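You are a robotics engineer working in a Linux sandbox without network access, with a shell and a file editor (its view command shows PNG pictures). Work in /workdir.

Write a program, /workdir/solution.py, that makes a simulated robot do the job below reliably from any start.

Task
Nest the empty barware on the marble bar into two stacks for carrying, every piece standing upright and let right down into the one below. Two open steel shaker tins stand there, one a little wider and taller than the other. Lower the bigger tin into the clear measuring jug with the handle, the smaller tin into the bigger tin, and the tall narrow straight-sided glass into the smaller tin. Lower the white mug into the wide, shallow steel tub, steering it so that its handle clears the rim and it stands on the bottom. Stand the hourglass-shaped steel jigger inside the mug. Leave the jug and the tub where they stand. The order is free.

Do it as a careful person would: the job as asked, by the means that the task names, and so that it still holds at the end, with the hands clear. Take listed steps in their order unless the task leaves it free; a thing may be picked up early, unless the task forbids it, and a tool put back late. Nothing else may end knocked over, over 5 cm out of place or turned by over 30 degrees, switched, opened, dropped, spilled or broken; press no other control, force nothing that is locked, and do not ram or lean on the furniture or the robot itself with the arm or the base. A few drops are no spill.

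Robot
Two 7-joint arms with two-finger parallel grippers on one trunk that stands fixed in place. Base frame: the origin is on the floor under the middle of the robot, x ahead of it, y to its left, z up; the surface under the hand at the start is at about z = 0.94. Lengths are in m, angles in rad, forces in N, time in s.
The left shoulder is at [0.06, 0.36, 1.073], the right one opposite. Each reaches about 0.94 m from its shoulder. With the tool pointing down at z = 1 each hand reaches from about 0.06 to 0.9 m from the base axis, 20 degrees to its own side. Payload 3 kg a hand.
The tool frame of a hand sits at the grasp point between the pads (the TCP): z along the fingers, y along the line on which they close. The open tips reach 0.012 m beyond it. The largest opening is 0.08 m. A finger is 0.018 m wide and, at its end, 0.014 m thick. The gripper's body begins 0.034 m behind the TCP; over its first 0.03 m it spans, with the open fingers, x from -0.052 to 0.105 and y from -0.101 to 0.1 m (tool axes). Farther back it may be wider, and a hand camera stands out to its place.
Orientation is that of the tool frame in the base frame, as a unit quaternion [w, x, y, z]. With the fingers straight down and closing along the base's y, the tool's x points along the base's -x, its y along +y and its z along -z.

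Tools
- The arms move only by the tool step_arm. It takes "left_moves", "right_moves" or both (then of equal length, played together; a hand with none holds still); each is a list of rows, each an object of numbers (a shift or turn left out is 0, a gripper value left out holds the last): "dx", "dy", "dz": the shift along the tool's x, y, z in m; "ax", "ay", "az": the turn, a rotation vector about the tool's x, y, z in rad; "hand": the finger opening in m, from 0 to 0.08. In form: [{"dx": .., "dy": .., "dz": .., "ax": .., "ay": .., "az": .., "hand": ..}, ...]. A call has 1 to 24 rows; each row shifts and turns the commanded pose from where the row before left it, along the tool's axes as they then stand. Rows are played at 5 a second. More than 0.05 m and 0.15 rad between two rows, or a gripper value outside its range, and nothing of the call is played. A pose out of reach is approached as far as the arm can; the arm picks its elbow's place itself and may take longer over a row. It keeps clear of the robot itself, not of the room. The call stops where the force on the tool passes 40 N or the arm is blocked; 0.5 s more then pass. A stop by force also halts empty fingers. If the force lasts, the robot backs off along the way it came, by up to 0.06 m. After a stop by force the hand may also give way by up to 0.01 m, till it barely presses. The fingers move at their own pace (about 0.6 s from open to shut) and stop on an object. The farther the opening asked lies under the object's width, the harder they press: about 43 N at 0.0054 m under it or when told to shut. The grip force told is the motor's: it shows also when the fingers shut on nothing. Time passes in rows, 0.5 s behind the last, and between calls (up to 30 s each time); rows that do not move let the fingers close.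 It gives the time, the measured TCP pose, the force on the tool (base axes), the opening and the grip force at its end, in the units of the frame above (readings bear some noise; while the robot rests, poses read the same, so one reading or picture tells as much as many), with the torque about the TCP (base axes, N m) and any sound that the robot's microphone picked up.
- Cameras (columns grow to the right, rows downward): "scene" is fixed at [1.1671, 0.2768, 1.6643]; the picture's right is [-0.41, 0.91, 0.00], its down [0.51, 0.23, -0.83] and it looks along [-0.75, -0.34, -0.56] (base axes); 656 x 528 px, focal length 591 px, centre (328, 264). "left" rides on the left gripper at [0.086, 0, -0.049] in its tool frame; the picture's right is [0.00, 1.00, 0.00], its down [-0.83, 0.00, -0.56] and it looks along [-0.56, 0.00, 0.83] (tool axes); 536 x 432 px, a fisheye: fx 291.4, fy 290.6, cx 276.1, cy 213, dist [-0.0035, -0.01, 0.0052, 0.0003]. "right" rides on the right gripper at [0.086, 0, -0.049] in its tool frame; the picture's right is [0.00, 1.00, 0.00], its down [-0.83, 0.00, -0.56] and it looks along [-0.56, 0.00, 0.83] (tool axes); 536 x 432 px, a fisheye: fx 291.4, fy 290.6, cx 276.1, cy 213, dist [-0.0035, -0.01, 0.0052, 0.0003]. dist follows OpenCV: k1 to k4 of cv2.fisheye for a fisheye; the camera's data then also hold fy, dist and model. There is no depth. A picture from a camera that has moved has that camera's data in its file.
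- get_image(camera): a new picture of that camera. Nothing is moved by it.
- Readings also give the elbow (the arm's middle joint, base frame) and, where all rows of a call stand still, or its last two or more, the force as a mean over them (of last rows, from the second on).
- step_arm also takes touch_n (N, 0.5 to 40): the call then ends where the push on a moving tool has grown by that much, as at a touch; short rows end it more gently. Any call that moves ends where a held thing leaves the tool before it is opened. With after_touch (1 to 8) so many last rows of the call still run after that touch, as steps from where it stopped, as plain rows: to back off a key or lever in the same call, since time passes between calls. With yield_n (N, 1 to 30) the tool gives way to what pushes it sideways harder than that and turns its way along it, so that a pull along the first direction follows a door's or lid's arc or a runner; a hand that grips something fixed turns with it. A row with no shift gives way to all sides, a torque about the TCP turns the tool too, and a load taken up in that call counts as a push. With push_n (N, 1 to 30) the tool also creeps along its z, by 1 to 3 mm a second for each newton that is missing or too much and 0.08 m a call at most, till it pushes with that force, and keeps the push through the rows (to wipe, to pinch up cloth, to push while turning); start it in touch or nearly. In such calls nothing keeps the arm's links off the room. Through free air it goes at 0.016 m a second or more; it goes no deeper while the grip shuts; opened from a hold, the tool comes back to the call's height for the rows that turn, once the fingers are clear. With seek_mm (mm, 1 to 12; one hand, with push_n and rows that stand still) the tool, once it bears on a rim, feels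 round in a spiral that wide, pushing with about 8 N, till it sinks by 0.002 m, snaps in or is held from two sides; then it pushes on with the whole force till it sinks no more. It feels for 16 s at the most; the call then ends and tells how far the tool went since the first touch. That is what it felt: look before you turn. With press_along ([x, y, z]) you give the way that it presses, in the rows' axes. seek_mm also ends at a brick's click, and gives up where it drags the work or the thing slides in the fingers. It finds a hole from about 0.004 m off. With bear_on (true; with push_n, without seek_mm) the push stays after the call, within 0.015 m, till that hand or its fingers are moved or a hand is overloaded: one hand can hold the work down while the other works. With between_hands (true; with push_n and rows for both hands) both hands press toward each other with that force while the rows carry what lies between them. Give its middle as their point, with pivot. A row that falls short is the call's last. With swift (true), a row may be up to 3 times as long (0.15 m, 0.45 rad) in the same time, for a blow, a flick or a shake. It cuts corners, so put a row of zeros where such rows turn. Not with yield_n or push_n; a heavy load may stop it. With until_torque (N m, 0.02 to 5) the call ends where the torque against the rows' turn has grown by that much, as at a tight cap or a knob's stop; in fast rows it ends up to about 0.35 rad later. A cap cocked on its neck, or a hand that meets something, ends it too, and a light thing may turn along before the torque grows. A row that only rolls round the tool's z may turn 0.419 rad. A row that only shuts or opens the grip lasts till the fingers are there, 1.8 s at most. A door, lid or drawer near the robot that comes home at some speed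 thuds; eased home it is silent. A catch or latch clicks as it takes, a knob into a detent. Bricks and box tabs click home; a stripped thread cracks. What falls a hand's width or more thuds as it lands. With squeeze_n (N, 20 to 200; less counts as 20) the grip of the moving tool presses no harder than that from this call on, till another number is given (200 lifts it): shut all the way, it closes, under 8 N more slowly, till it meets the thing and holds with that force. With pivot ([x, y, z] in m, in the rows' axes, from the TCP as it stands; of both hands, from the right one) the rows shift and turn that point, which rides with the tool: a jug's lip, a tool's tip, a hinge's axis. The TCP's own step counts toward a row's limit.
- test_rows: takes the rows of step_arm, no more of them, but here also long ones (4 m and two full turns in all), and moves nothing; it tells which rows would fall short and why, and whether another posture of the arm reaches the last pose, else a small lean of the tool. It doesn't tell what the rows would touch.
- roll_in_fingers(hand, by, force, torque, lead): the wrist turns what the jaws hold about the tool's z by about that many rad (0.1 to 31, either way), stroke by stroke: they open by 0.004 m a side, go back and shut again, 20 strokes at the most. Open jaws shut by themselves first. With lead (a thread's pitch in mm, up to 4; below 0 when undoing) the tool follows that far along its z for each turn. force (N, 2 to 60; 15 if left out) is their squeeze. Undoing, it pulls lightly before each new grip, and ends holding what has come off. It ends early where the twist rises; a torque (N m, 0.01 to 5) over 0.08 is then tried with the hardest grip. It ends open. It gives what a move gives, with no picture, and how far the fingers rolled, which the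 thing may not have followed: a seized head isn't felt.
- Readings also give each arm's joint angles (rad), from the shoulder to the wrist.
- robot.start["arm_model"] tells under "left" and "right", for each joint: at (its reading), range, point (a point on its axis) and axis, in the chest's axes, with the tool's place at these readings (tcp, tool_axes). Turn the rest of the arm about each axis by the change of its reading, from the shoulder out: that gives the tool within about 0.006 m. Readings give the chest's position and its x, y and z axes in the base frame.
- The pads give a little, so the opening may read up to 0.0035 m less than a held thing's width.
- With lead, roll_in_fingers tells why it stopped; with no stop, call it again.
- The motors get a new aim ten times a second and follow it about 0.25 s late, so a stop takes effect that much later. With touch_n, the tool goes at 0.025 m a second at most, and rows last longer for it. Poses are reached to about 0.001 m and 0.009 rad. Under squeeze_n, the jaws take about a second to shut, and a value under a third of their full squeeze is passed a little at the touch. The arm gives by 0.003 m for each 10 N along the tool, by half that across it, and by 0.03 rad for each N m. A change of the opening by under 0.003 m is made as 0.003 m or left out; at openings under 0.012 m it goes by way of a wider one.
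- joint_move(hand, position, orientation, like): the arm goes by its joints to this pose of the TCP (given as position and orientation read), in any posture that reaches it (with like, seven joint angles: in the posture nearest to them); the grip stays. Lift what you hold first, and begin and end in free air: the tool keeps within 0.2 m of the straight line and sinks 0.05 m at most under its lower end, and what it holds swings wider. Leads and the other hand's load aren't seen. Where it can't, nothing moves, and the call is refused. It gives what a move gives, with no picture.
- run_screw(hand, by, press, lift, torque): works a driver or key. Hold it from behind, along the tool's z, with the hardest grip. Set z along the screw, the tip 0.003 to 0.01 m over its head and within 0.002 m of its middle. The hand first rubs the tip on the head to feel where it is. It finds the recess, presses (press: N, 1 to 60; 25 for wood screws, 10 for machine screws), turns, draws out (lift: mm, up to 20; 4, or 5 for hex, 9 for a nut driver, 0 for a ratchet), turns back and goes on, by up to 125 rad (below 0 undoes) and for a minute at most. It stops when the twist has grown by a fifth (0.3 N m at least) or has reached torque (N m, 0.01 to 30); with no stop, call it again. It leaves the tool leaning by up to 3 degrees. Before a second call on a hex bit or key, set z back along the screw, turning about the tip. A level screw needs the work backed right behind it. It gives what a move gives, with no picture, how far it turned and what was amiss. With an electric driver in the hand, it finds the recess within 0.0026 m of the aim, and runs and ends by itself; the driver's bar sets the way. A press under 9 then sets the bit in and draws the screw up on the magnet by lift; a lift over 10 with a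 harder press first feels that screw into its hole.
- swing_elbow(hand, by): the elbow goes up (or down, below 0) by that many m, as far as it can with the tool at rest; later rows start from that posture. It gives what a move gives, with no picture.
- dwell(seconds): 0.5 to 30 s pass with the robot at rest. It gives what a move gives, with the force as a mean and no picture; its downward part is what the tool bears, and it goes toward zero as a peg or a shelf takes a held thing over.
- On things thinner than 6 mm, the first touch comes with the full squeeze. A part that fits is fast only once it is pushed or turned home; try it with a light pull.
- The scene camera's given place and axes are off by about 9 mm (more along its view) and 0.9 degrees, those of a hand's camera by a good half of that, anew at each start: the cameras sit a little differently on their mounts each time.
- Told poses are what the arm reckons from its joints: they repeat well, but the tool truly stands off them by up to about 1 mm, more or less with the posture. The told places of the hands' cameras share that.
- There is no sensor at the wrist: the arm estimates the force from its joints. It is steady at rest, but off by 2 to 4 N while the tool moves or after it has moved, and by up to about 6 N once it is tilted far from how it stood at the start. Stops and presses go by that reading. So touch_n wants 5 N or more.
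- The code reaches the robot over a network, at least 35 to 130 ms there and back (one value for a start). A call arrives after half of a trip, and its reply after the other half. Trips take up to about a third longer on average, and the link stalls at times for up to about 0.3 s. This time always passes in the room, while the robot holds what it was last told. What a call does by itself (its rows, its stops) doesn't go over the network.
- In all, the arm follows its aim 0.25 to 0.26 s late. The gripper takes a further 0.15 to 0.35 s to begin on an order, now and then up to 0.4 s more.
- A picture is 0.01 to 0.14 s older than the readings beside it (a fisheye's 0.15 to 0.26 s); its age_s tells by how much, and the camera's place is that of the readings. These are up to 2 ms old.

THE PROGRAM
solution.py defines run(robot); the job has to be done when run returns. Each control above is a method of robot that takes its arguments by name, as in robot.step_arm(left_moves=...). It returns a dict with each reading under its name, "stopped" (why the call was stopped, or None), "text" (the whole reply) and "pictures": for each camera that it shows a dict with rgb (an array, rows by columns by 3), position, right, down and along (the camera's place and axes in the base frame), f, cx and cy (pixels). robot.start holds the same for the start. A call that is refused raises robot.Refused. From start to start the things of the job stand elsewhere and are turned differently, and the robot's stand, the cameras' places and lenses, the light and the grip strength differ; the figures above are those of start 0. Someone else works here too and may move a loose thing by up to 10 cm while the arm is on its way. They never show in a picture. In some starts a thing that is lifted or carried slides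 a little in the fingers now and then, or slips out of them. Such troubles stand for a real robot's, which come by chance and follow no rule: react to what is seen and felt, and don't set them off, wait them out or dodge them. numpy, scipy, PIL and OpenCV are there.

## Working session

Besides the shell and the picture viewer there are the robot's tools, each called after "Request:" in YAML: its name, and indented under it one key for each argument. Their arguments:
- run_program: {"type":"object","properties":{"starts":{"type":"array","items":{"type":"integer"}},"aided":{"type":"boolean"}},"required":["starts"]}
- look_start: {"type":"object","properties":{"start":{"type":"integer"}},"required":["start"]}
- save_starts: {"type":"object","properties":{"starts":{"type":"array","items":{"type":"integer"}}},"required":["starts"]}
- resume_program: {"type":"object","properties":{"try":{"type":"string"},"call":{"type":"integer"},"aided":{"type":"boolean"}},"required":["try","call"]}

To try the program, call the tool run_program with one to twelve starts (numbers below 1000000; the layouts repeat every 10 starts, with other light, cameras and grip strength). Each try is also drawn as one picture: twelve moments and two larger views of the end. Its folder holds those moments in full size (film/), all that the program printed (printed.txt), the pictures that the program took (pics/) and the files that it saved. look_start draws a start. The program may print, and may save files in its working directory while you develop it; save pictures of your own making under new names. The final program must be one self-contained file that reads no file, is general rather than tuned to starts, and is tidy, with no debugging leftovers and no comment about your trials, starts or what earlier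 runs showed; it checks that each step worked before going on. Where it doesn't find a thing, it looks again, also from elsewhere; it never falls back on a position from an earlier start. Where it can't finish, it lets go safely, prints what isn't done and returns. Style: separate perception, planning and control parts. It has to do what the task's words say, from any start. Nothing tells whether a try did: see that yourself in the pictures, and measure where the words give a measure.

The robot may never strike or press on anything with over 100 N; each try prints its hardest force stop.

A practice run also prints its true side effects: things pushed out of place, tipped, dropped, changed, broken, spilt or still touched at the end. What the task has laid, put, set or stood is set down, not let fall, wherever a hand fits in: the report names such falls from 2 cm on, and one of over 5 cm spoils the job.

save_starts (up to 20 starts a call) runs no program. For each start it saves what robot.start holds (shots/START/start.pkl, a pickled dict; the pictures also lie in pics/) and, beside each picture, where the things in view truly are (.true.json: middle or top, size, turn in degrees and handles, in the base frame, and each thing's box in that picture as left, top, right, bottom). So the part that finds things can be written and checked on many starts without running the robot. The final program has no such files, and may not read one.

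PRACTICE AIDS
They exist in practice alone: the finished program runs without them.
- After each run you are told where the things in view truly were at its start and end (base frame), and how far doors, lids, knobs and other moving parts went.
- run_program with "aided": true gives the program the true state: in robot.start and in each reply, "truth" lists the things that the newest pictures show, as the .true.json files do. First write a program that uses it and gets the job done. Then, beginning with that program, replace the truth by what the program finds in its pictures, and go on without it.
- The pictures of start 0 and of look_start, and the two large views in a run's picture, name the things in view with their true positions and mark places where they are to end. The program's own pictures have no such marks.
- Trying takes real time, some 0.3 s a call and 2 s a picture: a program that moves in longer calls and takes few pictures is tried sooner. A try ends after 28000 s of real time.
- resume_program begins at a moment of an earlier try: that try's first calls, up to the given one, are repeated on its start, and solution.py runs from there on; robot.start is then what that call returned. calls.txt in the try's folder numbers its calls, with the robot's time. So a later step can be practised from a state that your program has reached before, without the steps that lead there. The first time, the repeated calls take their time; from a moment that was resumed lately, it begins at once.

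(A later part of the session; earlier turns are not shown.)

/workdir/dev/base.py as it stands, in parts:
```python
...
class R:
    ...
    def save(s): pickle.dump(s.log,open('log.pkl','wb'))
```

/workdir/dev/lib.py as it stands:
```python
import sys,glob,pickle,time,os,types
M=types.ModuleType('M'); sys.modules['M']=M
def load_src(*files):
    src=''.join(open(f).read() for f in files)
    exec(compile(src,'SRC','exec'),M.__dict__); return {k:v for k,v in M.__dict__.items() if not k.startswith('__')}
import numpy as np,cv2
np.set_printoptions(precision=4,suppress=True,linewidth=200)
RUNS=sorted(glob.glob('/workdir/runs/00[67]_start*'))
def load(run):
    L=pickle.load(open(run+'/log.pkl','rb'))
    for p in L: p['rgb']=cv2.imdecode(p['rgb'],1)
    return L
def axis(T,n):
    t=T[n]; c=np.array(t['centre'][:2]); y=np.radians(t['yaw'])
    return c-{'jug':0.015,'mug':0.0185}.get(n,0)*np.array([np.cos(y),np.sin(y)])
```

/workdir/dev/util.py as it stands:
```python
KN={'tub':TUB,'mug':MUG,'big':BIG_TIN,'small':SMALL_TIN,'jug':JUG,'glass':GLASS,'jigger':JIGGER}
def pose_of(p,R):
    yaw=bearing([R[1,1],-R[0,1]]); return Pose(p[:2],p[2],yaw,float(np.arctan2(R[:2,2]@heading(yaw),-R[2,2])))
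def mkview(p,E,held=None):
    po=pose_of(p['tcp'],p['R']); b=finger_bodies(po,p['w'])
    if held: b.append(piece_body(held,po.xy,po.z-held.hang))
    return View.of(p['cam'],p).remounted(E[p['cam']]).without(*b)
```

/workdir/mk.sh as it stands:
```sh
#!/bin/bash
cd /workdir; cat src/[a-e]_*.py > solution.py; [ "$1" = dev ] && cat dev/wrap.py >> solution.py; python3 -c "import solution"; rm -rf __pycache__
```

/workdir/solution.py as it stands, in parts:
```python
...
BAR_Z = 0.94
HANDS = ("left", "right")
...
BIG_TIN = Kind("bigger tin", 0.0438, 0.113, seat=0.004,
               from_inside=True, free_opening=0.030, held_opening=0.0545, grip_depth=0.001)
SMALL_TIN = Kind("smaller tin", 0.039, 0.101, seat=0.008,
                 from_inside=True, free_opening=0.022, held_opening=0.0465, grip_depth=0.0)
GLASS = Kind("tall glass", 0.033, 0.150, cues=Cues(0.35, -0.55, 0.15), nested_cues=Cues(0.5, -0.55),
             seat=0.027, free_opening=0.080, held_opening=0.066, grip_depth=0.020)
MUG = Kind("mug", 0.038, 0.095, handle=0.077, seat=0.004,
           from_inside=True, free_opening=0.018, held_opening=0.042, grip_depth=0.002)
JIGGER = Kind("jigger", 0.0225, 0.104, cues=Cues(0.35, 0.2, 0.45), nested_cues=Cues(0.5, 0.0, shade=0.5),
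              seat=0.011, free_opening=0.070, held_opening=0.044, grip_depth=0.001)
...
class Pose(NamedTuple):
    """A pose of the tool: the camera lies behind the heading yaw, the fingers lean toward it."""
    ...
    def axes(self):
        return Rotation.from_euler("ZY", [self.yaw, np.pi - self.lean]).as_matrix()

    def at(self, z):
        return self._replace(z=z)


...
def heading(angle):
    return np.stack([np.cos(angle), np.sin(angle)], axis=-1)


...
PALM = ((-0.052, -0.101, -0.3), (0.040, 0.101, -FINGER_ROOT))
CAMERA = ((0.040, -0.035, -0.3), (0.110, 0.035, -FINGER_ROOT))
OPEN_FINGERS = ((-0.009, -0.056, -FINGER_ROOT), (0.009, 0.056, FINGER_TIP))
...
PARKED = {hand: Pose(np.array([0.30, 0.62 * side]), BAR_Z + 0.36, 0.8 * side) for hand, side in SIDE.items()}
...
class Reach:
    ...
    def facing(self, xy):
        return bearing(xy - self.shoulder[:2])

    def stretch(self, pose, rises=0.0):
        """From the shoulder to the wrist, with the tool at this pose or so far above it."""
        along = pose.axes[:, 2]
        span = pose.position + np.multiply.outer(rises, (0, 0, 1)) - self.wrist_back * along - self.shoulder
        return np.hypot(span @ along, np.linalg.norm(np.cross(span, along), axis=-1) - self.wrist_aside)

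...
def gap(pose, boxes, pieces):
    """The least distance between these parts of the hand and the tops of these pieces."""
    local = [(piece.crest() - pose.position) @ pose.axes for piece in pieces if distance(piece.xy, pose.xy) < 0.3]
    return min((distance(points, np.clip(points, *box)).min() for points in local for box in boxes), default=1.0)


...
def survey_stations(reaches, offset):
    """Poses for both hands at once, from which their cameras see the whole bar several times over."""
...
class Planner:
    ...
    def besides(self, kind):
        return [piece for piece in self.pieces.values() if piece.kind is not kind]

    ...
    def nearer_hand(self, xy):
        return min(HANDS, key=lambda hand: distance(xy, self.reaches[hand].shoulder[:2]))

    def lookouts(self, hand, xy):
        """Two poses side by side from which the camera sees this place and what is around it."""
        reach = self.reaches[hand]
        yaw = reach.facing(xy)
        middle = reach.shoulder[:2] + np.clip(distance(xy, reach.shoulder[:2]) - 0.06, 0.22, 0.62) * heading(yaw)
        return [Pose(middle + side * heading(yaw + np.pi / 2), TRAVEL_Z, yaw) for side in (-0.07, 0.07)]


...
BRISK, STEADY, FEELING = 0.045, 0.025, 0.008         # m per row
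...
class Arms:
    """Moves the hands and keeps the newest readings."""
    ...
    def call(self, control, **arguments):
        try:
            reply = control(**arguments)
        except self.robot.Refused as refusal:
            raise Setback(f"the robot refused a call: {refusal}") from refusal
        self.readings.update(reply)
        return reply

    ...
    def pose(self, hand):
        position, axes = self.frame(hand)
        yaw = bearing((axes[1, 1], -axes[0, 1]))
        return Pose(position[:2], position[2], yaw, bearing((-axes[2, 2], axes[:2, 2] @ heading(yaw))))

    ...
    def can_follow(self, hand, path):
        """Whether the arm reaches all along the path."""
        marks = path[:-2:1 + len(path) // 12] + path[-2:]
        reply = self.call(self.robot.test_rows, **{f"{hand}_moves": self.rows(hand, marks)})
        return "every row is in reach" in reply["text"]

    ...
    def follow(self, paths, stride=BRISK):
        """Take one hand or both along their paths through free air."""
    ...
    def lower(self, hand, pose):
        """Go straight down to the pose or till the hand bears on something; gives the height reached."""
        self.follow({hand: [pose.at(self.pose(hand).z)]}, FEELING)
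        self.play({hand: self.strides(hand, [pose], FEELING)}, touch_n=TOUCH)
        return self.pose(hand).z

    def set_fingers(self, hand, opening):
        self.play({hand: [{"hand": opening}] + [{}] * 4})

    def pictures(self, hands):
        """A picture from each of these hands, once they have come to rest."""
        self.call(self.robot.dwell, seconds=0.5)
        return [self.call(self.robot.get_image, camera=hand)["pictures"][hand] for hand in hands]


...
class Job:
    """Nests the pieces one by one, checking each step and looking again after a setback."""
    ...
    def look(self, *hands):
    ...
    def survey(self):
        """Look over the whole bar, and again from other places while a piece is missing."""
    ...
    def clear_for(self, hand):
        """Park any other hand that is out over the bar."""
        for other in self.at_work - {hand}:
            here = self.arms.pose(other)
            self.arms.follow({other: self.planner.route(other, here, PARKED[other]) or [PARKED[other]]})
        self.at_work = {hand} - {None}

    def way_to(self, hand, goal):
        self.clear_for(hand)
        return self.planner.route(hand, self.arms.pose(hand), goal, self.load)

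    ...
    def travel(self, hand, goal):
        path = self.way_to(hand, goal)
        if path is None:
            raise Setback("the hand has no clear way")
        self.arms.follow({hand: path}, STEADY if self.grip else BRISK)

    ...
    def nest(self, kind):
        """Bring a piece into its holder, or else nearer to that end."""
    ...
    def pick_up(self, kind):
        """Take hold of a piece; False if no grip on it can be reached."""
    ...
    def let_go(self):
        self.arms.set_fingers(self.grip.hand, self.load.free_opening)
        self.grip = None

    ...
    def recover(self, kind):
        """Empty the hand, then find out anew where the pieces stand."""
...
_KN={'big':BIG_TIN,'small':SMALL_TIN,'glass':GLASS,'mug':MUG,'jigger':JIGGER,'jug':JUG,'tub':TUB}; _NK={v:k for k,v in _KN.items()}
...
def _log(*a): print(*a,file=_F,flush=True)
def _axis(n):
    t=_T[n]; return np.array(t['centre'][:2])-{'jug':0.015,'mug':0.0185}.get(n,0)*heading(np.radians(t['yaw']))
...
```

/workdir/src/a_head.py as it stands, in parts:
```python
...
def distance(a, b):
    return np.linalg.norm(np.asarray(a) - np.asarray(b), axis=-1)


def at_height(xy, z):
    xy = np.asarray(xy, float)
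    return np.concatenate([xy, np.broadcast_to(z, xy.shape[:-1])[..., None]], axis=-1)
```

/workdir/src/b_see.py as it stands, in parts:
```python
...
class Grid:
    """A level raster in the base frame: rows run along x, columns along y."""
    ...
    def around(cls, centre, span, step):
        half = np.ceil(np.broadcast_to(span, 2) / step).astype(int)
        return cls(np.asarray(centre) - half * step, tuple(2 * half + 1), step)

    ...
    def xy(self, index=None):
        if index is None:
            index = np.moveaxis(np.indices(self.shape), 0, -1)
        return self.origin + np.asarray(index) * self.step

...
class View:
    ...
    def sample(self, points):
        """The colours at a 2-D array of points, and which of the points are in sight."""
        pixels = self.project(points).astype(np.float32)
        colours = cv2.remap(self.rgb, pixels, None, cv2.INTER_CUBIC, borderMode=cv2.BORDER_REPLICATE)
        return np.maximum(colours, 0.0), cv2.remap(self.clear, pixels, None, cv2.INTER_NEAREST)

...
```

Request:
run_program:
  starts: [40,41,42,43,44,45,46,47,48,49,51,54]
  aided: true

```text
start 40: the program ran to its end; ended at 268 s after 159 calls; force stops 0; side effects: none; picture: runs/011_start40/film.png
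truly, at the start (base frame, m): extra large spare shaker tin middle [0.418, 0.056, 0.997], turned 62.0 degrees; measuring jug middle [0.378, -0.126, 1.012], turned -173.0 degrees; shaker tin middle [0.735, -0.045, 0.99], turned -38.0 degrees; tall spoon glass middle [0.363, 0.288, 1.015], turned 15.0 degrees; mug middle [0.416, -0.283, 0.987], turned 54.0 degrees; steel ice tub middle [0.638, -0.282, 0.976], turned 166.0 degrees; steel jigger middle [0.658, 0.1, 0.992], turned -35.0 degrees; steel ice tongs middle [0.572, -0.485, 0.951], turned -82.0 degrees; steel pourer middle [0.927, 0.053, 1.257], turned -88.0 degrees
truly, at the end (base frame, m): extra large spare shaker tin middle [0.394, -0.125, 1.001], turned 78.0 degrees; measuring jug middle [0.379, -0.126, 1.012], turned -173.0 degrees; shaker tin middle [0.394, -0.125, 0.999], turned -28.0 degrees; tall spoon glass middle [0.394, -0.124, 1.043], turned -27.0 degrees; mug middle [0.636, -0.286, 0.991], turned 52.0 degrees; steel ice tub middle [0.638, -0.282, 0.976], turned 166.0 degrees; steel jigger middle [0.624, -0.298, 1.003], turned -67.0 degrees; coaster middle [0.44, -0.58, 0.943], turned -78.0 degrees
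truly, parts that move: white flip lid turns from 0 (shut) to 165 (open) degrees: -0 at the start, -0 to -0 on the way, -0 at the end
bigger tin: the bigger tin is not seen where it was; looking again
Both stacks are nested.

start 41: the program ran to its end; ended at 259 s after 149 calls; force stops 0; side effects: none; picture: runs/011_start41/film.png
truly, at the start (base frame, m): extra large spare shaker tin middle [0.232, 0.043, 0.997], turned 122.0 degrees; measuring jug middle [0.435, -0.072, 1.012], turned -101.0 degrees; shaker tin middle [0.617, 0.177, 0.99], turned -84.0 degrees; tall spoon glass middle [0.408, 0.422, 1.015], turned -160.0 degrees; mug middle [0.244, -0.377, 0.987], turned 35.0 degrees; steel ice tub middle [0.634, -0.158, 0.976], turned 148.0 degrees; steel jigger middle [0.513, 0.135, 0.992], turned -139.0 degrees; steel pourer middle [0.877, 0.103, 1.257], turned -88.0 degrees
truly, at the end (base frame, m): extra large spare shaker tin middle [0.437, -0.059, 1.001], turned 92.0 degrees; measuring jug middle [0.435, -0.072, 1.012], turned -101.0 degrees; shaker tin middle [0.436, -0.059, 0.999], turned -114.0 degrees; tall spoon glass middle [0.436, -0.059, 1.043], turned 142.0 degrees; mug middle [0.632, -0.162, 0.991], turned 63.0 degrees; steel ice tub middle [0.634, -0.158, 0.976], turned 148.0 degrees; steel jigger middle [0.625, -0.177, 1.003], turned -154.0 degrees; coaster middle [0.39, -0.53, 0.943], turned -78.0 degrees; bar spoon middle [0.515, 0.518, 0.945], turned -86.0 degrees
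truly, parts that move: white flip lid turns from 0 (shut) to 165 (open) degrees: -0 at the start, -0 to -0 on the way, -0 at the end
Both stacks are nested.

start 42: the program ran to its end; ended at 317 s after 216 calls; force stops 0; side effects: spoon glass tipped; picture: runs/011_start42/film.png
truly, at the start (base frame, m): extra large spare shaker tin middle [0.505, -0.014, 0.997], turned -160.0 degrees; measuring jug middle [0.351, 0.039, 1.012], turned -89.0 degrees; shaker tin middle [0.642, 0.289, 0.99], turned -106.0 degrees; tall spoon glass middle [0.47, 0.275, 1.015], turned -142.0 degrees; mug middle [0.399, -0.205, 0.987], turned 58.0 degrees; steel ice tub middle [0.623, -0.216, 0.976], turned -174.0 degrees; steel jigger middle [0.656, -0.078, 0.992], turned -97.0 degrees
truly, at the end (base frame, m): extra large spare shaker tin middle [0.352, 0.055, 1.001], turned -137.0 degrees; measuring jug middle [0.351, 0.039, 1.012], turned -89.0 degrees; shaker tin middle [0.353, 0.055, 0.999], turned -145.0 degrees; tall spoon glass middle [0.487, 0.167, 0.972], turned -172.0 degrees; mug middle [0.621, -0.218, 0.991], turned 49.0 degrees; steel ice tub middle [0.623, -0.216, 0.976], turned -174.0 degrees; steel jigger middle [0.609, -0.234, 1.003], turned -110.0 degrees; coaster middle [0.49, -0.43, 0.943], turned -78.0 degrees
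truly, parts that move: white flip lid turns from 0 (shut) to 165 (open) degrees: -0 at the start, -0 to -0 on the way, -0 at the end
tall glass: stopped in row 6 (left hand): the held thing left the tool; the commanded pose is now the measured one; looking again
Not done: the tall glass is not in the smaller tin.

start 43: the program ran to its end; ended at 322 s after 182 calls; force stops 0; side effects: none; picture: runs/011_start43/film.png
truly, at the start (base frame, m): extra large spare shaker tin middle [0.533, 0.157, 0.997], turned -84.0 degrees; measuring jug middle [0.507, -0.098, 1.012], turned -20.0 degrees; shaker tin middle [0.719, 0.262, 0.99], turned 84.0 degrees; tall spoon glass middle [0.366, 0.135, 1.015], turned 84.0 degrees; mug middle [0.325, -0.276, 0.987], turned 180.0 degrees; steel ice tub middle [0.717, -0.272, 0.976], turned 6.0 degrees; steel jigger middle [0.779, 0.106, 0.992], turned 70.0 degrees
truly, at the end (base frame, m): extra large spare shaker tin middle [0.493, -0.089, 1.001], turned -105.0 degrees; measuring jug middle [0.507, -0.098, 1.012], turned -20.0 degrees; shaker tin middle [0.494, -0.089, 0.999], turned 47.0 degrees; tall spoon glass middle [0.494, -0.089, 1.043], turned 74.0 degrees; mug middle [0.716, -0.282, 0.991], turned 177.0 degrees; steel ice tub middle [0.717, -0.272, 0.976], turned 6.0 degrees; steel jigger middle [0.732, -0.282, 1.003], turned 28.0 degrees; coaster middle [0.49, -0.53, 0.943], turned -78.0 degrees
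truly, parts that move: white flip lid turns from 0 (shut) to 165 (open) degrees: -0 at the start, -0 to -0 on the way, -0 at the end; coaster drawer slides from 0 (shut) to 330 (open) mm: 0 at the start, 0 to 0 on the way, 0 at the end
mug: the mug is not seen where it was; looking again
Both stacks are nested.

start 44: the program ran to its end; ended at 269 s after 157 calls; force stops 0; side effects: none; picture: runs/011_start44/film.png
truly, at the start (base frame, m): extra large spare shaker tin middle [0.309, 0.047, 0.997], turned -24.0 degrees; measuring jug middle [0.406, -0.193, 1.012], turned -96.0 degrees; shaker tin middle [0.685, -0.108, 0.99], turned 97.0 degrees; tall spoon glass middle [0.266, 0.211, 1.015], turned -148.0 degrees; mug middle [0.242, -0.288, 0.987], turned 19.0 degrees; steel ice tub middle [0.593, -0.278, 0.976], turned 1.0 degrees; steel jigger middle [0.577, -0.139, 0.992], turned -75.0 degrees; steel ice tongs middle [0.559, -0.522, 0.951], turned -82.0 degrees; coaster middle [0.39, -0.53, 0.943], turned -78.0 degrees
truly, at the end (base frame, m): extra large spare shaker tin middle [0.407, -0.178, 1.001], turned -55.0 degrees; measuring jug middle [0.406, -0.193, 1.012], turned -96.0 degrees; shaker tin middle [0.407, -0.179, 0.999], turned 103.0 degrees; tall spoon glass middle [0.408, -0.178, 1.043], turned -169.0 degrees; mug middle [0.59, -0.279, 0.991], turned 23.0 degrees; steel ice tub middle [0.593, -0.278, 0.976], turned 1.0 degrees; steel jigger middle [0.574, -0.287, 1.003], turned -120.0 degrees; coaster middle [0.39, -0.53, 0.943], turned -78.0 degrees; steel ice tongs middle [0.559, -0.522, 0.951], turned -82.0 degrees
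truly, parts that move: white flip lid turns from 0 (shut) to 165 (open) degrees: -0 at the start, -0 to -0 on the way, -0 at the end
mug: the mug is not seen where it was; looking again
Both stacks are nested.

start 45: the program ran to its end; ended at 240 s after 145 calls; force stops 0; side effects: none; picture: runs/011_start45/film.png
truly, at the start (base frame, m): extra large spare shaker tin middle [0.339, 0.169, 0.997], turned 157.0 degrees; measuring jug middle [0.401, -0.134, 1.012], turned -26.0 degrees; shaker tin middle [0.653, -0.02, 0.99], turned 86.0 degrees; tall spoon glass middle [0.388, 0.304, 1.015], turned -108.0 degrees; mug middle [0.424, -0.309, 0.987], turned 129.0 degrees; steel ice tub middle [0.675, -0.326, 0.976], turned 173.0 degrees; steel jigger middle [0.677, -0.133, 0.992], turned -84.0 degrees; steel ice tongs middle [0.609, -0.534, 0.951], turned -82.0 degrees
truly, at the end (base frame, m): extra large spare shaker tin middle [0.388, -0.127, 1.001], turned 130.0 degrees; measuring jug middle [0.401, -0.134, 1.012], turned -26.0 degrees; shaker tin middle [0.388, -0.126, 0.999], turned 92.0 degrees; tall spoon glass middle [0.388, -0.126, 1.043], turned -154.0 degrees; mug middle [0.676, -0.328, 0.991], turned 127.0 degrees; steel ice tub middle [0.675, -0.326, 0.976], turned 173.0 degrees; steel jigger middle [0.685, -0.342, 1.003], turned -103.0 degrees; coaster middle [0.44, -0.68, 0.943], turned -78.0 degrees
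truly, parts that move: white flip lid turns from 0 (shut) to 165 (open) degrees: -0 at the start, -0 to -0 on the way, -0 at the end; kitchen scale tare button slides from 0 (shut) to 2 (open) mm: -0 at the start, -0 to -0 on the way, -0 at the end
Both stacks are nested.

start 46: the program ran to its end; ended at 245 s after 146 calls; force stops 0; side effects: none; picture: runs/011_start46/film.png
truly, at the start (base frame, m): extra large spare shaker tin middle [0.386, 0.397, 0.997], turned -121.0 degrees; measuring jug middle [0.306, 0.099, 1.012], turned 136.0 degrees; shaker tin middle [0.578, 0.243, 0.99], turned -107.0 degrees; tall spoon glass middle [0.401, 0.277, 1.015], turned -105.0 degrees; mug middle [0.285, -0.224, 0.987], turned -82.0 degrees; steel ice tub middle [0.642, -0.154, 0.976], turned 162.0 degrees; steel jigger middle [0.599, 0.036, 0.992], turned 175.0 degrees
truly, at the end (base frame, m): extra large spare shaker tin middle [0.316, 0.089, 1.001], turned -96.0 degrees; measuring jug middle [0.306, 0.099, 1.012], turned 135.0 degrees; shaker tin middle [0.316, 0.089, 0.999], turned -133.0 degrees; tall spoon glass middle [0.315, 0.089, 1.043], turned -138.0 degrees; mug middle [0.642, -0.153, 0.991], turned -97.0 degrees; steel ice tub middle [0.642, -0.154, 0.976], turned 162.0 degrees; steel jigger middle [0.644, -0.136, 1.003], turned 160.0 degrees; coaster middle [0.39, -0.53, 0.943], turned -78.0 degrees; bar spoon middle [0.514, 0.518, 0.945], turned -86.0 degrees
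truly, parts that move: white flip lid turns from 0 (shut) to 165 (open) degrees: -0 at the start, -0 to -0 on the way, -0 at the end; coaster drawer slides from 0 (shut) to 330 (open) mm: 0 at the start, 0 to 0 on the way, 0 at the end
Both stacks are nested.

start 47: the program ran to its end; ended at 248 s after 148 calls; force stops 0; side effects: none; picture: runs/011_start47/film.png
truly, at the start (base frame, m): extra large spare shaker tin middle [0.384, 0.38, 0.997], turned -103.0 degrees; measuring jug middle [0.463, -0.002, 1.012], turned 146.0 degrees; shaker tin middle [0.649, 0.074, 0.99], turned -2.0 degrees; tall spoon glass middle [0.365, 0.169, 1.015], turned -20.0 degrees; mug middle [0.395, -0.33, 0.987], turned 58.0 degrees; steel ice tub middle [0.78, -0.179, 0.976], turned 29.0 degrees; steel jigger middle [0.63, -0.055, 0.992], turned 78.0 degrees
truly, at the end (base frame, m): extra large spare shaker tin middle [0.476, -0.008, 1.001], turned -147.0 degrees; measuring jug middle [0.463, -0.002, 1.012], turned 146.0 degrees; shaker tin middle [0.475, -0.007, 0.999], turned -26.0 degrees; tall spoon glass middle [0.475, -0.007, 1.043], turned -30.0 degrees; mug middle [0.779, -0.182, 0.991], turned 69.0 degrees; steel ice tub middle [0.78, -0.179, 0.976], turned 29.0 degrees; steel jigger middle [0.772, -0.201, 1.003], turned -57.0 degrees; coaster middle [0.49, -0.53, 0.943], turned -78.0 degrees
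truly, parts that move: white flip lid turns from 0 (shut) to 165 (open) degrees: -0 at the start, -0 to -0 on the way, -0 at the end; coaster drawer slides from 0 (shut) to 330 (open) mm: 0 at the start, 0 to 0 on the way, 0 at the end
Both stacks are nested.

start 48: the program ran to its end; ended at 261 s after 149 calls; force stops 0; side effects: none; picture: runs/011_start48/film.png
truly, at the start (base frame, m): extra large spare shaker tin middle [0.467, 0.323, 0.997], turned -26.0 degrees; measuring jug middle [0.377, -0.092, 1.012], turned 81.0 degrees; shaker tin middle [0.648, 0.223, 0.99], turned 61.0 degrees; tall spoon glass middle [0.343, 0.341, 1.015], turned -145.0 degrees; mug middle [0.431, -0.372, 0.987], turned 124.0 degrees; steel ice tub middle [0.628, -0.13, 0.976], turned 50.0 degrees; steel jigger middle [0.787, 0.103, 0.992], turned -150.0 degrees
truly, at the end (base frame, m): extra large spare shaker tin middle [0.376, -0.105, 1.001], turned -32.0 degrees; measuring jug middle [0.377, -0.092, 1.012], turned 81.0 degrees; shaker tin middle [0.376, -0.106, 0.999], turned 18.0 degrees; tall spoon glass middle [0.377, -0.105, 1.043], turned 164.0 degrees; mug middle [0.63, -0.13, 0.991], turned 150.0 degrees; steel ice tub middle [0.628, -0.13, 0.976], turned 50.0 degrees; steel jigger middle [0.645, -0.139, 1.003], turned -171.0 degrees; coaster middle [0.49, -0.53, 0.943], turned -78.0 degrees
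truly, parts that move: white flip lid turns from 0 (shut) to 165 (open) degrees: -0 at the start, -0 to -0 on the way, -0 at the end
Both stacks are nested.

start 49: the program ran to its end; ended at 252 s after 148 calls; force stops 0; side effects: none; picture: runs/011_start49/film.png
truly, at the start (base frame, m): extra large spare shaker tin middle [0.484, 0.147, 0.997], turned 109.0 degrees; measuring jug middle [0.424, -0.214, 1.012], turned 64.0 degrees; shaker tin middle [0.66, -0.182, 0.99], turned 88.0 degrees; tall spoon glass middle [0.579, 0.361, 1.015], turned 68.0 degrees; mug middle [0.422, -0.415, 0.987], turned -130.0 degrees; steel ice tub middle [0.836, -0.419, 0.976], turned -37.0 degrees; steel jigger middle [0.786, 0.019, 0.992], turned 160.0 degrees; steel ice tongs middle [0.668, -0.485, 0.951], turned -82.0 degrees; coaster middle [0.54, -0.58, 0.943], turned -78.0 degrees
truly, at the end (base frame, m): extra large spare shaker tin middle [0.418, -0.228, 1.001], turned 79.0 degrees; measuring jug middle [0.424, -0.214, 1.012], turned 64.0 degrees; shaker tin middle [0.418, -0.229, 0.999], turned 92.0 degrees; tall spoon glass middle [0.418, -0.229, 1.043], turned 10.0 degrees; mug middle [0.838, -0.419, 0.991], turned -128.0 degrees; steel ice tub middle [0.836, -0.419, 0.976], turned -37.0 degrees; steel jigger middle [0.848, -0.407, 1.003], turned 127.0 degrees; coaster middle [0.54, -0.58, 0.943], turned -78.0 degrees
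truly, parts that move: white flip lid turns from 0 (shut) to 165 (open) degrees: -0 at the start, -0 to -0 on the way, -0 at the end
Both stacks are nested.

start 51: the program ran to its end; ended at 246 s after 148 calls; force stops 0; side effects: none; picture: runs/011_start51/film.png
truly, at the start (base frame, m): extra large spare shaker tin middle [0.232, 0.043, 0.997], turned 122.0 degrees; measuring jug middle [0.435, -0.072, 1.012], turned -101.0 degrees; shaker tin middle [0.617, 0.177, 0.99], turned -84.0 degrees; tall spoon glass middle [0.408, 0.422, 1.015], turned -160.0 degrees; mug middle [0.244, -0.377, 0.987], turned 35.0 degrees; steel ice tub middle [0.634, -0.158, 0.976], turned 148.0 degrees; steel jigger middle [0.513, 0.135, 0.992], turned -139.0 degrees; steel pourer middle [0.877, 0.103, 1.257], turned -88.0 degrees; steel ice tongs middle [0.559, -0.401, 0.951], turned -82.0 degrees
truly, at the end (base frame, m): extra large spare shaker tin middle [0.436, -0.058, 1.001], turned 135.0 degrees; measuring jug middle [0.435, -0.072, 1.012], turned -101.0 degrees; shaker tin middle [0.436, -0.057, 0.999], turned -120.0 degrees; tall spoon glass middle [0.436, -0.057, 1.043], turned 142.0 degrees; mug middle [0.635, -0.16, 0.991], turned 63.0 degrees; steel ice tub middle [0.634, -0.158, 0.976], turned 148.0 degrees; steel jigger middle [0.626, -0.178, 1.003], turned -154.0 degrees; coaster middle [0.39, -0.53, 0.943], turned -78.0 degrees; bar spoon middle [0.515, 0.518, 0.945], turned -86.0 degrees
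truly, parts that move: white flip lid turns from 0 (shut) to 165 (open) degrees: -0 at the start, -0 to -0 on the way, -0 at the end
Both stacks are nested.

start 54: the program ran to its end; ended at 246 s after 146 calls; force stops 0; side effects: none; picture: runs/011_start54/film.png
truly, at the start (base frame, m): extra large spare shaker tin middle [0.309, 0.047, 0.997], turned -24.0 degrees; measuring jug middle [0.406, -0.193, 1.012], turned -96.0 degrees; shaker tin middle [0.685, -0.108, 0.99], turned 97.0 degrees; tall spoon glass middle [0.266, 0.211, 1.015], turned -148.0 degrees; mug middle [0.242, -0.288, 0.987], turned 19.0 degrees; steel ice tub middle [0.593, -0.278, 0.976], turned 1.0 degrees; steel jigger middle [0.577, -0.139, 0.992], turned -75.0 degrees; steel ice tongs middle [0.56, -0.522, 0.951], turned -82.0 degrees; coaster middle [0.39, -0.53, 0.943], turned -78.0 degrees; steel pourer middle [0.877, 0.103, 1.257], turned -88.0 degrees; mixing glass middle [0.68, -0.697, 1.007], turned -90.0 degrees; steel screw cap middle [0.868, 0.008, 1.104], turned -90.0 degrees
truly, at the end (base frame, m): extra large spare shaker tin middle [0.407, -0.177, 1.001], turned -55.0 degrees; measuring jug middle [0.406, -0.193, 1.012], turned -96.0 degrees; shaker tin middle [0.408, -0.176, 0.999], turned 98.0 degrees; tall spoon glass middle [0.408, -0.176, 1.043], turned -169.0 degrees; mug middle [0.59, -0.281, 0.991], turned 20.0 degrees; steel ice tub middle [0.593, -0.278, 0.976], turned 1.0 degrees; steel jigger middle [0.572, -0.274, 1.003], turned -120.0 degrees; coaster middle [0.39, -0.53, 0.943], turned -78.0 degrees; steel ice tongs middle [0.56, -0.522, 0.951], turned -82.0 degrees
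truly, parts that move: white flip lid turns from 0 (shut) to 165 (open) degrees: -0 at the start, -0 to -0 on the way, -0 at the end
Both stacks are nested.
```

```bash
cd /workdir; cat > dev/sum.sh <<'E'
for r in "$@"; do echo $r $(grep END $r/trace.txt | cut -d' ' -f4-) $(grep PUT $r/trace.txt | grep -vE 'lean 0 .*True' | tr '\n' ';' | sed 's/PUT //g; s/ True//g; s/lean //g'); grep -E 'RECOV|NONE|near0.130' $r/trace.txt | cut -c1-160;  grep -E 'held.*(tilt ([3-9]|[0-9][0-9])|dz -?([3-9]|[0-9][0-9]+)\.)' $r/trace.txt | sed 's/\].*held/] held/' | cut -c1-160; done
E
bash dev/sum.sh runs/011_*
```

```text
runs/011_start40 sim 268 lowest elbow 1.261 jigger right 10 yaw 38 -> 6;
   SEE near0.030 big views 1 pic 18 score 0.08/0.10 [0.418  0.0549] NONE err 87.4
RECOVER the bigger tin is not seen where it was
   SEE near0.130 big views 2 pic 20 score 0.60/0.21 [ 3.502e-01 -1.000e-04] ok err 0.2
 104.4 l work/nest/put_down/let_go/set_fingers 5 [0.3934, -0.1245, 1.0531] held big off [ 0.6 -0.5] dz 3.4 tilt 0 
 149.0 r work/nest/put_down/let_go/set_fingers 5 [0.3935, -0.1241, 1.0533] held small off [ 0.5 -0.9] dz -3.8 tilt 0 
runs/011_start41 sim 259 lowest elbow 1.255 mug right -10 yaw -9 -> 19;
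 129.4 l work/nest/put_down/let_go/set_fingers 5 [0.4378, -0.0597, 1.0535] held small off [-0.8  0.7] dz -4.0 tilt 0 
runs/011_start42 sim 317 lowest elbow 1.337
RECOVER stopped in row 6 (left hand): the held thing left the tool; the commanded pose is now the measured one
   SEE near0.130 glass views 2 pic 36 score 0.13/0.13 [0.4836 0.3484] NONE err 181.4
   SEE bar glass views 18 pic 54 score 0.22/0.19 [ 0.0928 -0.4439] NONE err 727.0
   SEE near0.030N glass views 18 pic 54 score 0.12/0.09 [0.3705 0.0762] NONE err 147.7
   SEE bar glass views 18 pic 72 score 0.20/0.19 [0.1358 0.3567] NONE err 399.2
   SEE near0.030N glass views 18 pic 72 score 0.15/0.13 [0.3438 0.0602] NONE err 178.6
 128.3 l work/nest/put_down/let_go/set_fingers 5 [0.3532, 0.0548, 1.0527] held small off [-0.2  0.2] dz -3.2 tilt 0 
 169.5 r work/nest/put_down/let_go/set_fingers 5 [0.6101, -0.2308, 1.0335] held mug off [-1.2 -1.2] dz 3.0 tilt 0 
 226.5 l work/nest/put_down/travel 20 [0.4706, 0.2754, 1.1846] held thing left the tool; the commanded pose is now the measured one
 228.9 l work/recover/let_go/set_fingers 5 [0.4707, 0.2754, 1.1842] held glass off [  16.3 -108.4] dz -157.2 tilt 89 
runs/011_start43 sim 322 lowest elbow 1.284 jigger left 10 yaw -19 -> -25 False;
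   SEE near0.030 mug views 1 pic 26 score 0.26/0.15 [ 0.3522 -0.2774] NONE err 76.5
RECOVER the mug is not seen where it was
   SEE near0.130 mug views 2 pic 28 score 0.64/0.30 [ 0.4278 -0.2918] ok err 0.9
 135.6 l work/nest/put_down/let_go/set_fingers 5 [0.4928, -0.0888, 1.0531] held small off [ 0.2 -0.2] dz -3.6 tilt 0 
runs/011_start44 sim 268 lowest elbow 1.258 mug right -10 yaw -4 -> 9;
   SEE near0.030 mug views 1 pic 26 score 0.07/0.14 [ 0.2232 -0.2956] NONE err 77.1
RECOVER the mug is not seen where it was
   SEE near0.130 mug views 2 pic 28 score 0.73/0.27 [ 0.2324 -0.373 ] ok err 1.0
 131.9 r work/nest/put_down/let_go/set_fingers 5 [0.4087, -0.1785, 1.0534] held small off [-0.7 -0.5] dz -3.9 tilt 0 
runs/011_start45 sim 240 lowest elbow 1.318
 124.5 r work/nest/put_down/let_go/set_fingers 5 [0.3888, -0.1269, 1.0538] held small off [-0.8 -0.1] dz -4.3 tilt 0 
runs/011_start46 sim 245 lowest elbow 1.320
 124.9 l work/nest/put_down/let_go/set_fingers 5 [0.317, 0.0887, 1.0534] held small off [-1.  -0.7] dz -3.9 tilt 0 
 166.9 r work/nest/put_down/let_go/set_fingers 5 [0.6449, -0.135, 1.0326] held mug off [-0.6  0.4] dz 3.9 tilt 0 
runs/011_start47 sim 248 lowest elbow 1.278 jigger right 10 yaw 148 -> 13;
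 122.4 l work/nest/put_down/let_go/set_fingers 5 [0.4773, -0.0094, 1.0552] held small off [-0.3  1.4] dz -5.7 tilt 0 
runs/011_start48 sim 260 lowest elbow 1.261 jigger left 10 yaw -19 -> -40;
  89.7 l work/nest/put_down/let_go/set_fingers 5 [0.3748, -0.1059, 1.0527] held big off [1.2 0.9] dz 3.8 tilt 0 
 130.6 l work/nest/put_down/let_go/set_fingers 5 [0.3763, -0.1067, 1.053] held small off [-0.3  0.7] dz -3.5 tilt 0 
runs/011_start49 sim 252 lowest elbow 1.237 mug right 10 yaw 9 -> 11;jigger right 18 yaw 28 -> -3;
 126.2 r work/nest/put_down/let_go/set_fingers 5 [0.4181, -0.2282, 1.0543] held small off [-0.1 -0.8] dz -4.8 tilt 0 
runs/011_start51 sim 246 lowest elbow 1.254 mug right -10 yaw -9 -> 19;
  83.9 l work/nest/put_down/let_go/set_fingers 5 [0.4387, -0.0582, 1.0531] held big off [-1.7 -0.8] dz 3.4 tilt 0 
runs/011_start54 sim 246 lowest elbow 1.248 mug right -10 yaw 7 -> 9;
 128.0 r work/nest/put_down/let_go/set_fingers 5 [0.4075, -0.1756, 1.0548] held small off [-1.5 -0.4] dz -5.3 tilt 0 
 186.9 r work/nest/put_down/travel 18 [0.5755, -0.2866, 1.1619] held jigger off [-1.5  4.6] dz 1.1 tilt 6 
 188.8 r work/nest/put_down/lower 1 [0.5755, -0.2866, 1.1615] held jigger off [-1.5  4.6] dz 1.5 tilt 6 
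 194.2 r work/nest/put_down/lower 15 [0.5757, -0.2867, 1.0542] held jigger off [-1.7  6.7] dz 1.8 tilt 7 stopped in row 15 (right hand): the force on the tool c
```

```bash
cd /workdir/dev && cat > v_lie.py <<'E'
from lib import *
globals().update(load_src('../src/a_head.py','../src/b_see.py','util.py'))
rows=[]
for run,n,z in (('009_start39','jigger',0.962),('011_start42','glass',0.973)):
    run='/workdir/runs/'+run; L=load(run); E=pickle.load(open(run+'/cal.pkl','rb'))
    S=[p for p in L if 'recover' in p['tag']]; t=S[-1]['truth'][n]; print(t,[p['truth'][n]['centre'] for p in S[:12:3]]); c=np.array(t['centre'])
    g=Grid.around(c[:2],0.1,0.0007); ims=[]
    for p in S:
        v=mkview(p,E); col,seen=v.sample(at_height(g.xy(),z))
        if seen.mean()>0.85: ims.append((distance(v.position,c),np.clip(255*(col/255)**0.7,0,255)))
    ims.sort(key=lambda a:a[0]); print([round(a[0],2) for a in ims])
    rows.append(np.hstack([a[1] for a in ims[:4]]))
cv2.imwrite('../v/lie.png',np.vstack(rows).astype(np.uint8)[...,::-1])
E
python3 v_lie.py; python3 -c "
from PIL import Image
a=Image.open('/workdir/shots/0/pics/000_scene.png'); b=Image.new('RGB',(1000,600)); b.paste(a.crop((340,385,406,485)).resize((396,600),Image.LANCZOS),(0,0)); b.paste(a.crop((490,278,600,388)).resize((600,600),Image.LANCZOS),(400,0)); b.save('/workdir/v/jg.png')"
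```

```text
{'name': 'steel jigger', 'centre': [0.784, 0.058, 0.962], 'size': [0.046, 0.045, 0.104], 'yaw': -176.0, 'tilt': 89, 'foot_top_z': [0.929, 0.995]} [[0.784, 0.058, 0.962], [0.784, 0.058, 0.962], [0.784, 0.058, 0.962], [0.784, 0.058, 0.962]]
[np.float64(0.41), np.float64(0.43), np.float64(0.43), np.float64(0.45), np.float64(0.45), np.float64(0.46), np.float64(0.48), np.float64(0.49), np.float64(0.52), np.float64(0.52), np.float64(0.52), np.float64(0.54), np.float64(0.56), np.float64(0.57), np.float64(0.57), np.float64(0.57), np.float64(0.6), np.float64(0.64), np.float64(0.68)]
{'name': 'tall spoon glass', 'centre': [0.487, 0.167, 0.972], 'size': [0.068, 0.068, 0.15], 'yaw': -172.0, 'tilt': 89, 'foot_top_z': [0.927, 1.018]} [[0.487, 0.167, 0.972], [0.487, 0.167, 0.972], [0.487, 0.167, 0.972], [0.487, 0.167, 0.972]]
[np.float64(0.35), np.float64(0.38), np.float64(0.39), np.float64(0.39), np.float64(0.39), np.float64(0.4), np.float64(0.42), np.float64(0.43), np.float64(0.44), np.float64(0.44), np.float64(0.46), np.float64(0.46), np.float64(0.47), np.float64(0.47), np.float64(0.5), np.float64(0.51), np.float64(0.55), np.float64(0.6)]
```

View /workdir/v/lie.png

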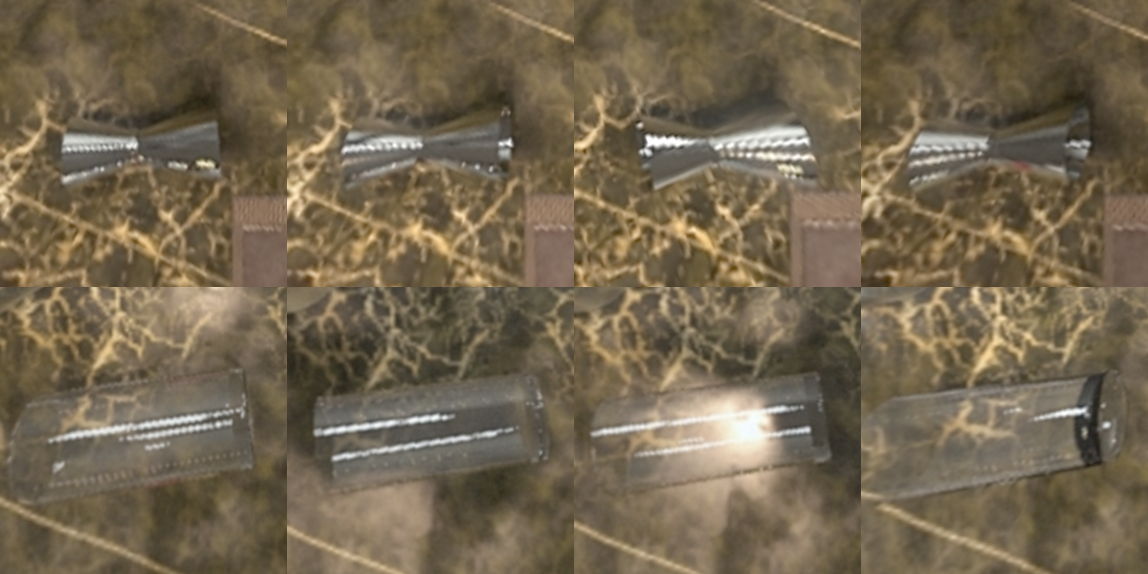

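View /workdir/v/jg.png

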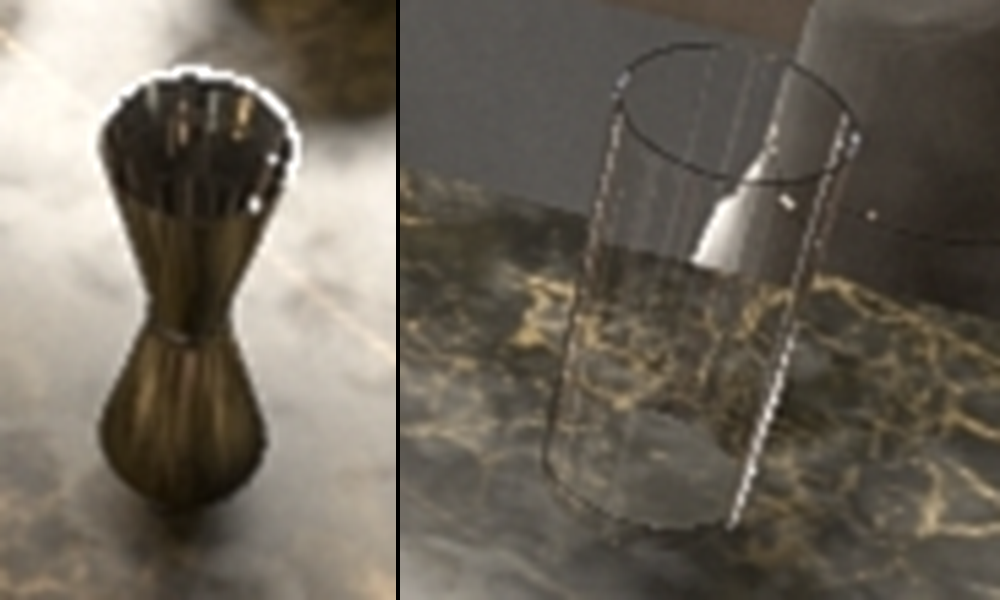

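```bash
cd /workdir; grep -n 'near0.015N mug' -A2 runs/009_start32/trace.txt | cut -c1-100; grep -E ' 1(6[5-9]|7[0-9]|8[0-3])\.' runs/009_start32/calls.txt | tr '\n' ';'
cat src/[a-d]_*.py > solution.py; cat >> solution.py <<'E'
def run(robot):
    A=Arms(robot); h='left'; rad=np.radians
    def show(n,tag):
        A.pictures([h]); t=[t for t in A.readings['truth'] if t['name']==n][0]; o=A.readings
        print(tag,o[h+'_position'],o[h+'_width'],o[h+'_grip_force'],o[h+'_ft_force'],t['centre'],t['tilt']); return np.array(t['centre'][:2])
    def go(*p,s=0.03): A.follow({h:list(p)},s)
    A.follow({'right':[PARKED['right']]})
    for n,k,xy,S,d in (('tall spoon glass',GLASS,(0.47,0.275),(0.62,0.36),0.013),('steel jigger',JIGGER,(0.656,-0.078),(0.62,0.2),0.005)):
        p=Pose(np.array(xy),BAR_Z+k.hang,-0.4); A.set_fingers(h,0.08); go(p.at(1.2),p); A.set_fingers(h,0); show(n,'top grip')
        q=p._replace(xy=np.array(S),yaw=0.0); go(p.at(p.z+0.02),q.at(p.z+0.02)); A.lower(h,q.at(q.z-0.003)); A.set_fingers(h,0.08); go(q.at(1.2)); c=show(n,'moved')
        l=rad(48); p=Pose(c-0.004*np.sin(l)*heading(0.),BAR_Z+k.height-d+0.004*np.cos(l),0.,l)
        go(p.at(1.2),p.at(p.z+0.04)); A.lower(h,p); A.set_fingers(h,0); show(n,'side grip')
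        for l in (48,20,-10,-42): go(p._replace(z=p.z+0.03,lean=rad(l))); show(n,'lean %d'%l)
        A.call(robot.dwell,seconds=5); show(n,'later')
        A.lower(h,p._replace(z=BAR_Z+k.radius,lean=rad(-42))); show(n,'laid'); A.set_fingers(h,0.08); show(n,'open'); go(A.pose(h).at(1.1),q.at(1.2)); show(n,'left')
E
```

```text
57:   SEE near0.015N mug views 2 pic 29 score 0.83/0.29 [ 0.6102 -0.2315] ok err 1.4
58-   HANDLE mug 48 true 49.0
59- 175.2 r work/nest/pick_up/set_fingers 5 [0.5344, -0.1771, 1.2097] w 0.0702 F [1.1, 1.1, -0.1] el
96 165.0 s step_arm;97 166.9 s step_arm;98 169.0 s step_arm;99 170.1 s dwell;100 170.1 s get_image;101 171.9 s step_arm;102 172.9 s dwell;103 172.9 s get_image;104 173.1 s test_rows;105 175.2 s step_arm;106 177.4 s step_arm;107 178.4 s dwell;108 178.4 s get_image;109 179.2 s step_arm;110 181.2 s step_arm;111 183.3 s step_arm;112 183.4 s test_rows;
```

Request:
resume_program:
  try: "009_start32"
  call: 104
  aided: true

```text
start 32: the program ran to its end; ended at 288 s after 88 calls; force stops 0; side effects: jigger tipped; picture: runs/012_start32/film.png
truly, at the start (base frame, m): extra large spare shaker tin middle [0.505, -0.014, 0.997], turned -160.0 degrees; measuring jug middle [0.351, 0.039, 1.012], turned -89.0 degrees; shaker tin middle [0.642, 0.289, 0.99], turned -106.0 degrees; tall spoon glass middle [0.47, 0.275, 1.015], turned -142.0 degrees; mug middle [0.399, -0.205, 0.987], turned 58.0 degrees; steel ice tub middle [0.623, -0.216, 0.976], turned -174.0 degrees; steel jigger middle [0.656, -0.078, 0.992], turned -97.0 degrees; steel pourer middle [0.977, 0.203, 1.257], turned -88.0 degrees
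truly, at the end (base frame, m): extra large spare shaker tin middle [0.353, 0.054, 1.001], turned -134.0 degrees; measuring jug middle [0.351, 0.039, 1.012], turned -89.0 degrees; shaker tin middle [0.353, 0.054, 0.999], turned -161.0 degrees; tall spoon glass middle [0.605, 0.363, 1.015], turned -111.0 degrees; mug middle [0.621, -0.218, 0.991], turned 49.0 degrees; steel ice tub middle [0.623, -0.216, 0.976], turned -174.0 degrees; steel jigger middle [0.571, 0.196, 0.962], turned -89.0 degrees; steel screw cap middle [0.968, 0.108, 1.104], turned -90.0 degrees; gin bottle middle [0.977, 0.203, 1.087], turned -88.0 degrees; white flip lid middle [0.983, 0.053, 1.123], turned to -0.0 degrees (shut 0.0, open 165.0); lemon juice bottle middle [0.968, 0.108, 1.025], turned -90.0 degrees; grenadine bottle middle [0.984, 0.053, 1.03], turned -65.0 degrees; coaster middle [0.49, -0.43, 0.943], turned -78.0 degrees
truly, parts that move: white flip lid turns from 0 (shut) to 165 (open) degrees: -0 at the start, -0 to -0 on the way, -0 at the end
top grip [0.4694, 0.2752, 1.0699] 0.0673 30.5 [-0.5, -0.5, 0.9] [0.47, 0.275, 1.015] 0
moved [0.6197, 0.3596, 1.2002] 0.08 0.0 [0.4, -0.3, -0.4] [0.621, 0.359, 1.015] 0
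side grip [0.6182, 0.3582, 1.0796] 0.0676 31.1 [-0.4, 1.3, 0.6] [0.621, 0.359, 1.015] 0
lean 48 [0.618, 0.3593, 1.1093] 0.0676 30.4 [-1.8, 1.1, -5.0] [0.621, 0.36, 1.045] 1
lean 20 [0.6178, 0.3586, 1.1097] 0.0676 31.1 [0.3, -0.5, -5.1] [0.592, 0.36, 1.051] 26
lean -10 [0.618, 0.3589, 1.1097] 0.0676 31.3 [0.0, -0.9, -2.8] [0.603, 0.36, 1.042] 19
lean -42 [0.6183, 0.3591, 1.1098] 0.0664 27.1 [0.1, 0.0, -1.2] [0.616, 0.361, 1.034] 8
later [0.6183, 0.3591, 1.1098] 0.0664 27.1 [0.1, 0.1, -1.5] [0.616, 0.361, 1.034] 8
laid [0.6176, 0.3593, 1.0939] 0.0664 27.1 [0.0, -0.1, -2.8] [0.615, 0.361, 1.018] 8
open [0.6177, 0.3589, 1.0938] 0.08 0.1 [0.1, -0.4, 1.1] [0.605, 0.363, 1.015] 0
left [0.6202, 0.3596, 1.2002] 0.08 0.1 [0.2, -1.3, -0.9] [0.605, 0.363, 1.015] 0
top grip [0.6567, -0.0774, 1.0443] 0.0441 29.7 [0.9, 0.2, -0.5] [0.656, -0.078, 0.992] 1
moved [0.6203, 0.1991, 1.1999] 0.08 0.1 [0.6, -0.1, -1.8] [0.622, 0.198, 0.992] 0
side grip [0.6194, 0.1986, 1.0418] 0.0441 30.4 [-1.2, 0.6, -0.5] [0.622, 0.198, 0.992] 0
lean 48 [0.6188, 0.1981, 1.0717] 0.0441 31.1 [-1.1, 1.5, -1.9] [0.621, 0.198, 1.022] 0
lean 20 [0.619, 0.1978, 1.0721] 0.0441 30.9 [0.4, -0.1, -1.9] [0.598, 0.197, 1.027] 28
lean -10 [0.6187, 0.1986, 1.0719] 0.0441 31.1 [-0.3, -1.5, -0.4] [0.578, 0.198, 1.044] 58
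lean -42 [0.6198, 0.1978, 1.0712] 0.0441 31.1 [1.6, -0.3, 1.0] [0.57, 0.198, 1.069] 90
later [0.6198, 0.1978, 1.0712] 0.0441 31.4 [1.6, -0.3, 0.9] [0.57, 0.198, 1.069] 90
laid [0.6197, 0.1981, 0.9653] 0.0441 30.7 [-0.3, -0.1, 4.6] [0.57, 0.198, 0.963] 90
open [0.6197, 0.1981, 0.9633] 0.08 0.1 [0.8, -0.2, 1.2] [0.571, 0.196, 0.962] 89
left [0.6183, 0.1996, 1.2002] 0.08 0.1 [-0.3, -0.7, -0.8] [0.571, 0.196, 0.962] 89
```

```bash
cd /workdir; ./mk.sh dev; cat > dev/topple.py <<'E'

def _topple(self,kind,rng):
    self.pick_up(kind); g=self.grip; h=g.hand; A=self.arms; n=_NK[kind]; tilt=np.radians(38)
    for _ in range(400):
        xy=g.pose.xy+rng.uniform(-0.13,0.13,2); d=rng.uniform(-np.pi,np.pi); mid=xy+0.02*heading(d)
        if min(distance(mid,_axis(m))-_KN[m].extent for m in _KN if m!=n)<0.13 or not(0.27<mid[0]<0.76 and -0.25<mid[1]<0.42): continue
        sg=rng.choice([-1,1]); yaw=(d+(np.pi if sg>0 else 0)+np.pi)%(2*np.pi)-np.pi
        p=Pose(xy,BAR_Z+kind.hang*np.cos(tilt)+kind.radius*np.sin(tilt)+0.002,yaw,g.pose.lean+sg*tilt); up=Pose(xy-kind.hang*np.sin(tilt)*heading(d),g.pose.z+0.008,yaw,g.pose.lean)
        if abs(yaw)>2.8 or (p.position-0.3*p.axes[:,2])[0]>0.76 or not 0.24<self.reaches[h].stretch(p)<0.7 or self.reaches[h].stretch(up)<0.22: continue
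        if min(gap(q,(PALM,CAMERA,OPEN_FINGERS),self.planner.besides(kind)) for q in (p,up))<0.03 or min(distance(up.xy,_axis(m))-_KN[m].extent for m in _KN if m!=n)<0.09: continue
        path=self.way_to(h,up)
        if path and A.can_follow(h,path+[p]): break
    A.follow({h:path+[p]},STEADY); A.set_fingers(h,0.08); self.grip=None
    A.follow({h:[p.at(p.z+0.07),up._replace(z=1.19)]}); del self.pieces[kind]; self.look(h)
    _log('TOPPLED',n,round(np.degrees(d)),_T[n])
def _work(self):
    rng=np.random.default_rng(int(os.getcwd().split('start')[-1]))
    self.survey()
    for k in (BIG_TIN,SMALL_TIN,MUG,JIGGER,GLASS):
        for _ in range(2):
            try: self.nest(k) if k.from_inside else _topple(self,k,rng); break
            except Setback as e:
                _log('SETBACK',e)
                if 'not seen' in str(e): self.recover(k)
                else:
                    if self.grip: self.let_go()
                    break
    self.clear_for(None)
    for station in survey_stations(self.reaches,0.0):
        self.arms.follow({hand:[pose] for hand,pose in station.items()}); self.look(*HANDS)
    self.arms.follow({hand:[PARKED[hand]] for hand in HANDS})
    for n in ('jigger','glass'):
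        xy=_axis(n); h=self.planner.nearer_hand(xy)
        for pose in self.planner.lookouts(h,xy+0.07*heading(self.reaches[h].facing(xy))): self.travel(h,pose.at(1.15)); self.look(h)
import os
Job.work=_work
E
cat dev/topple.py >> solution.py
```

```text
(no output)
```

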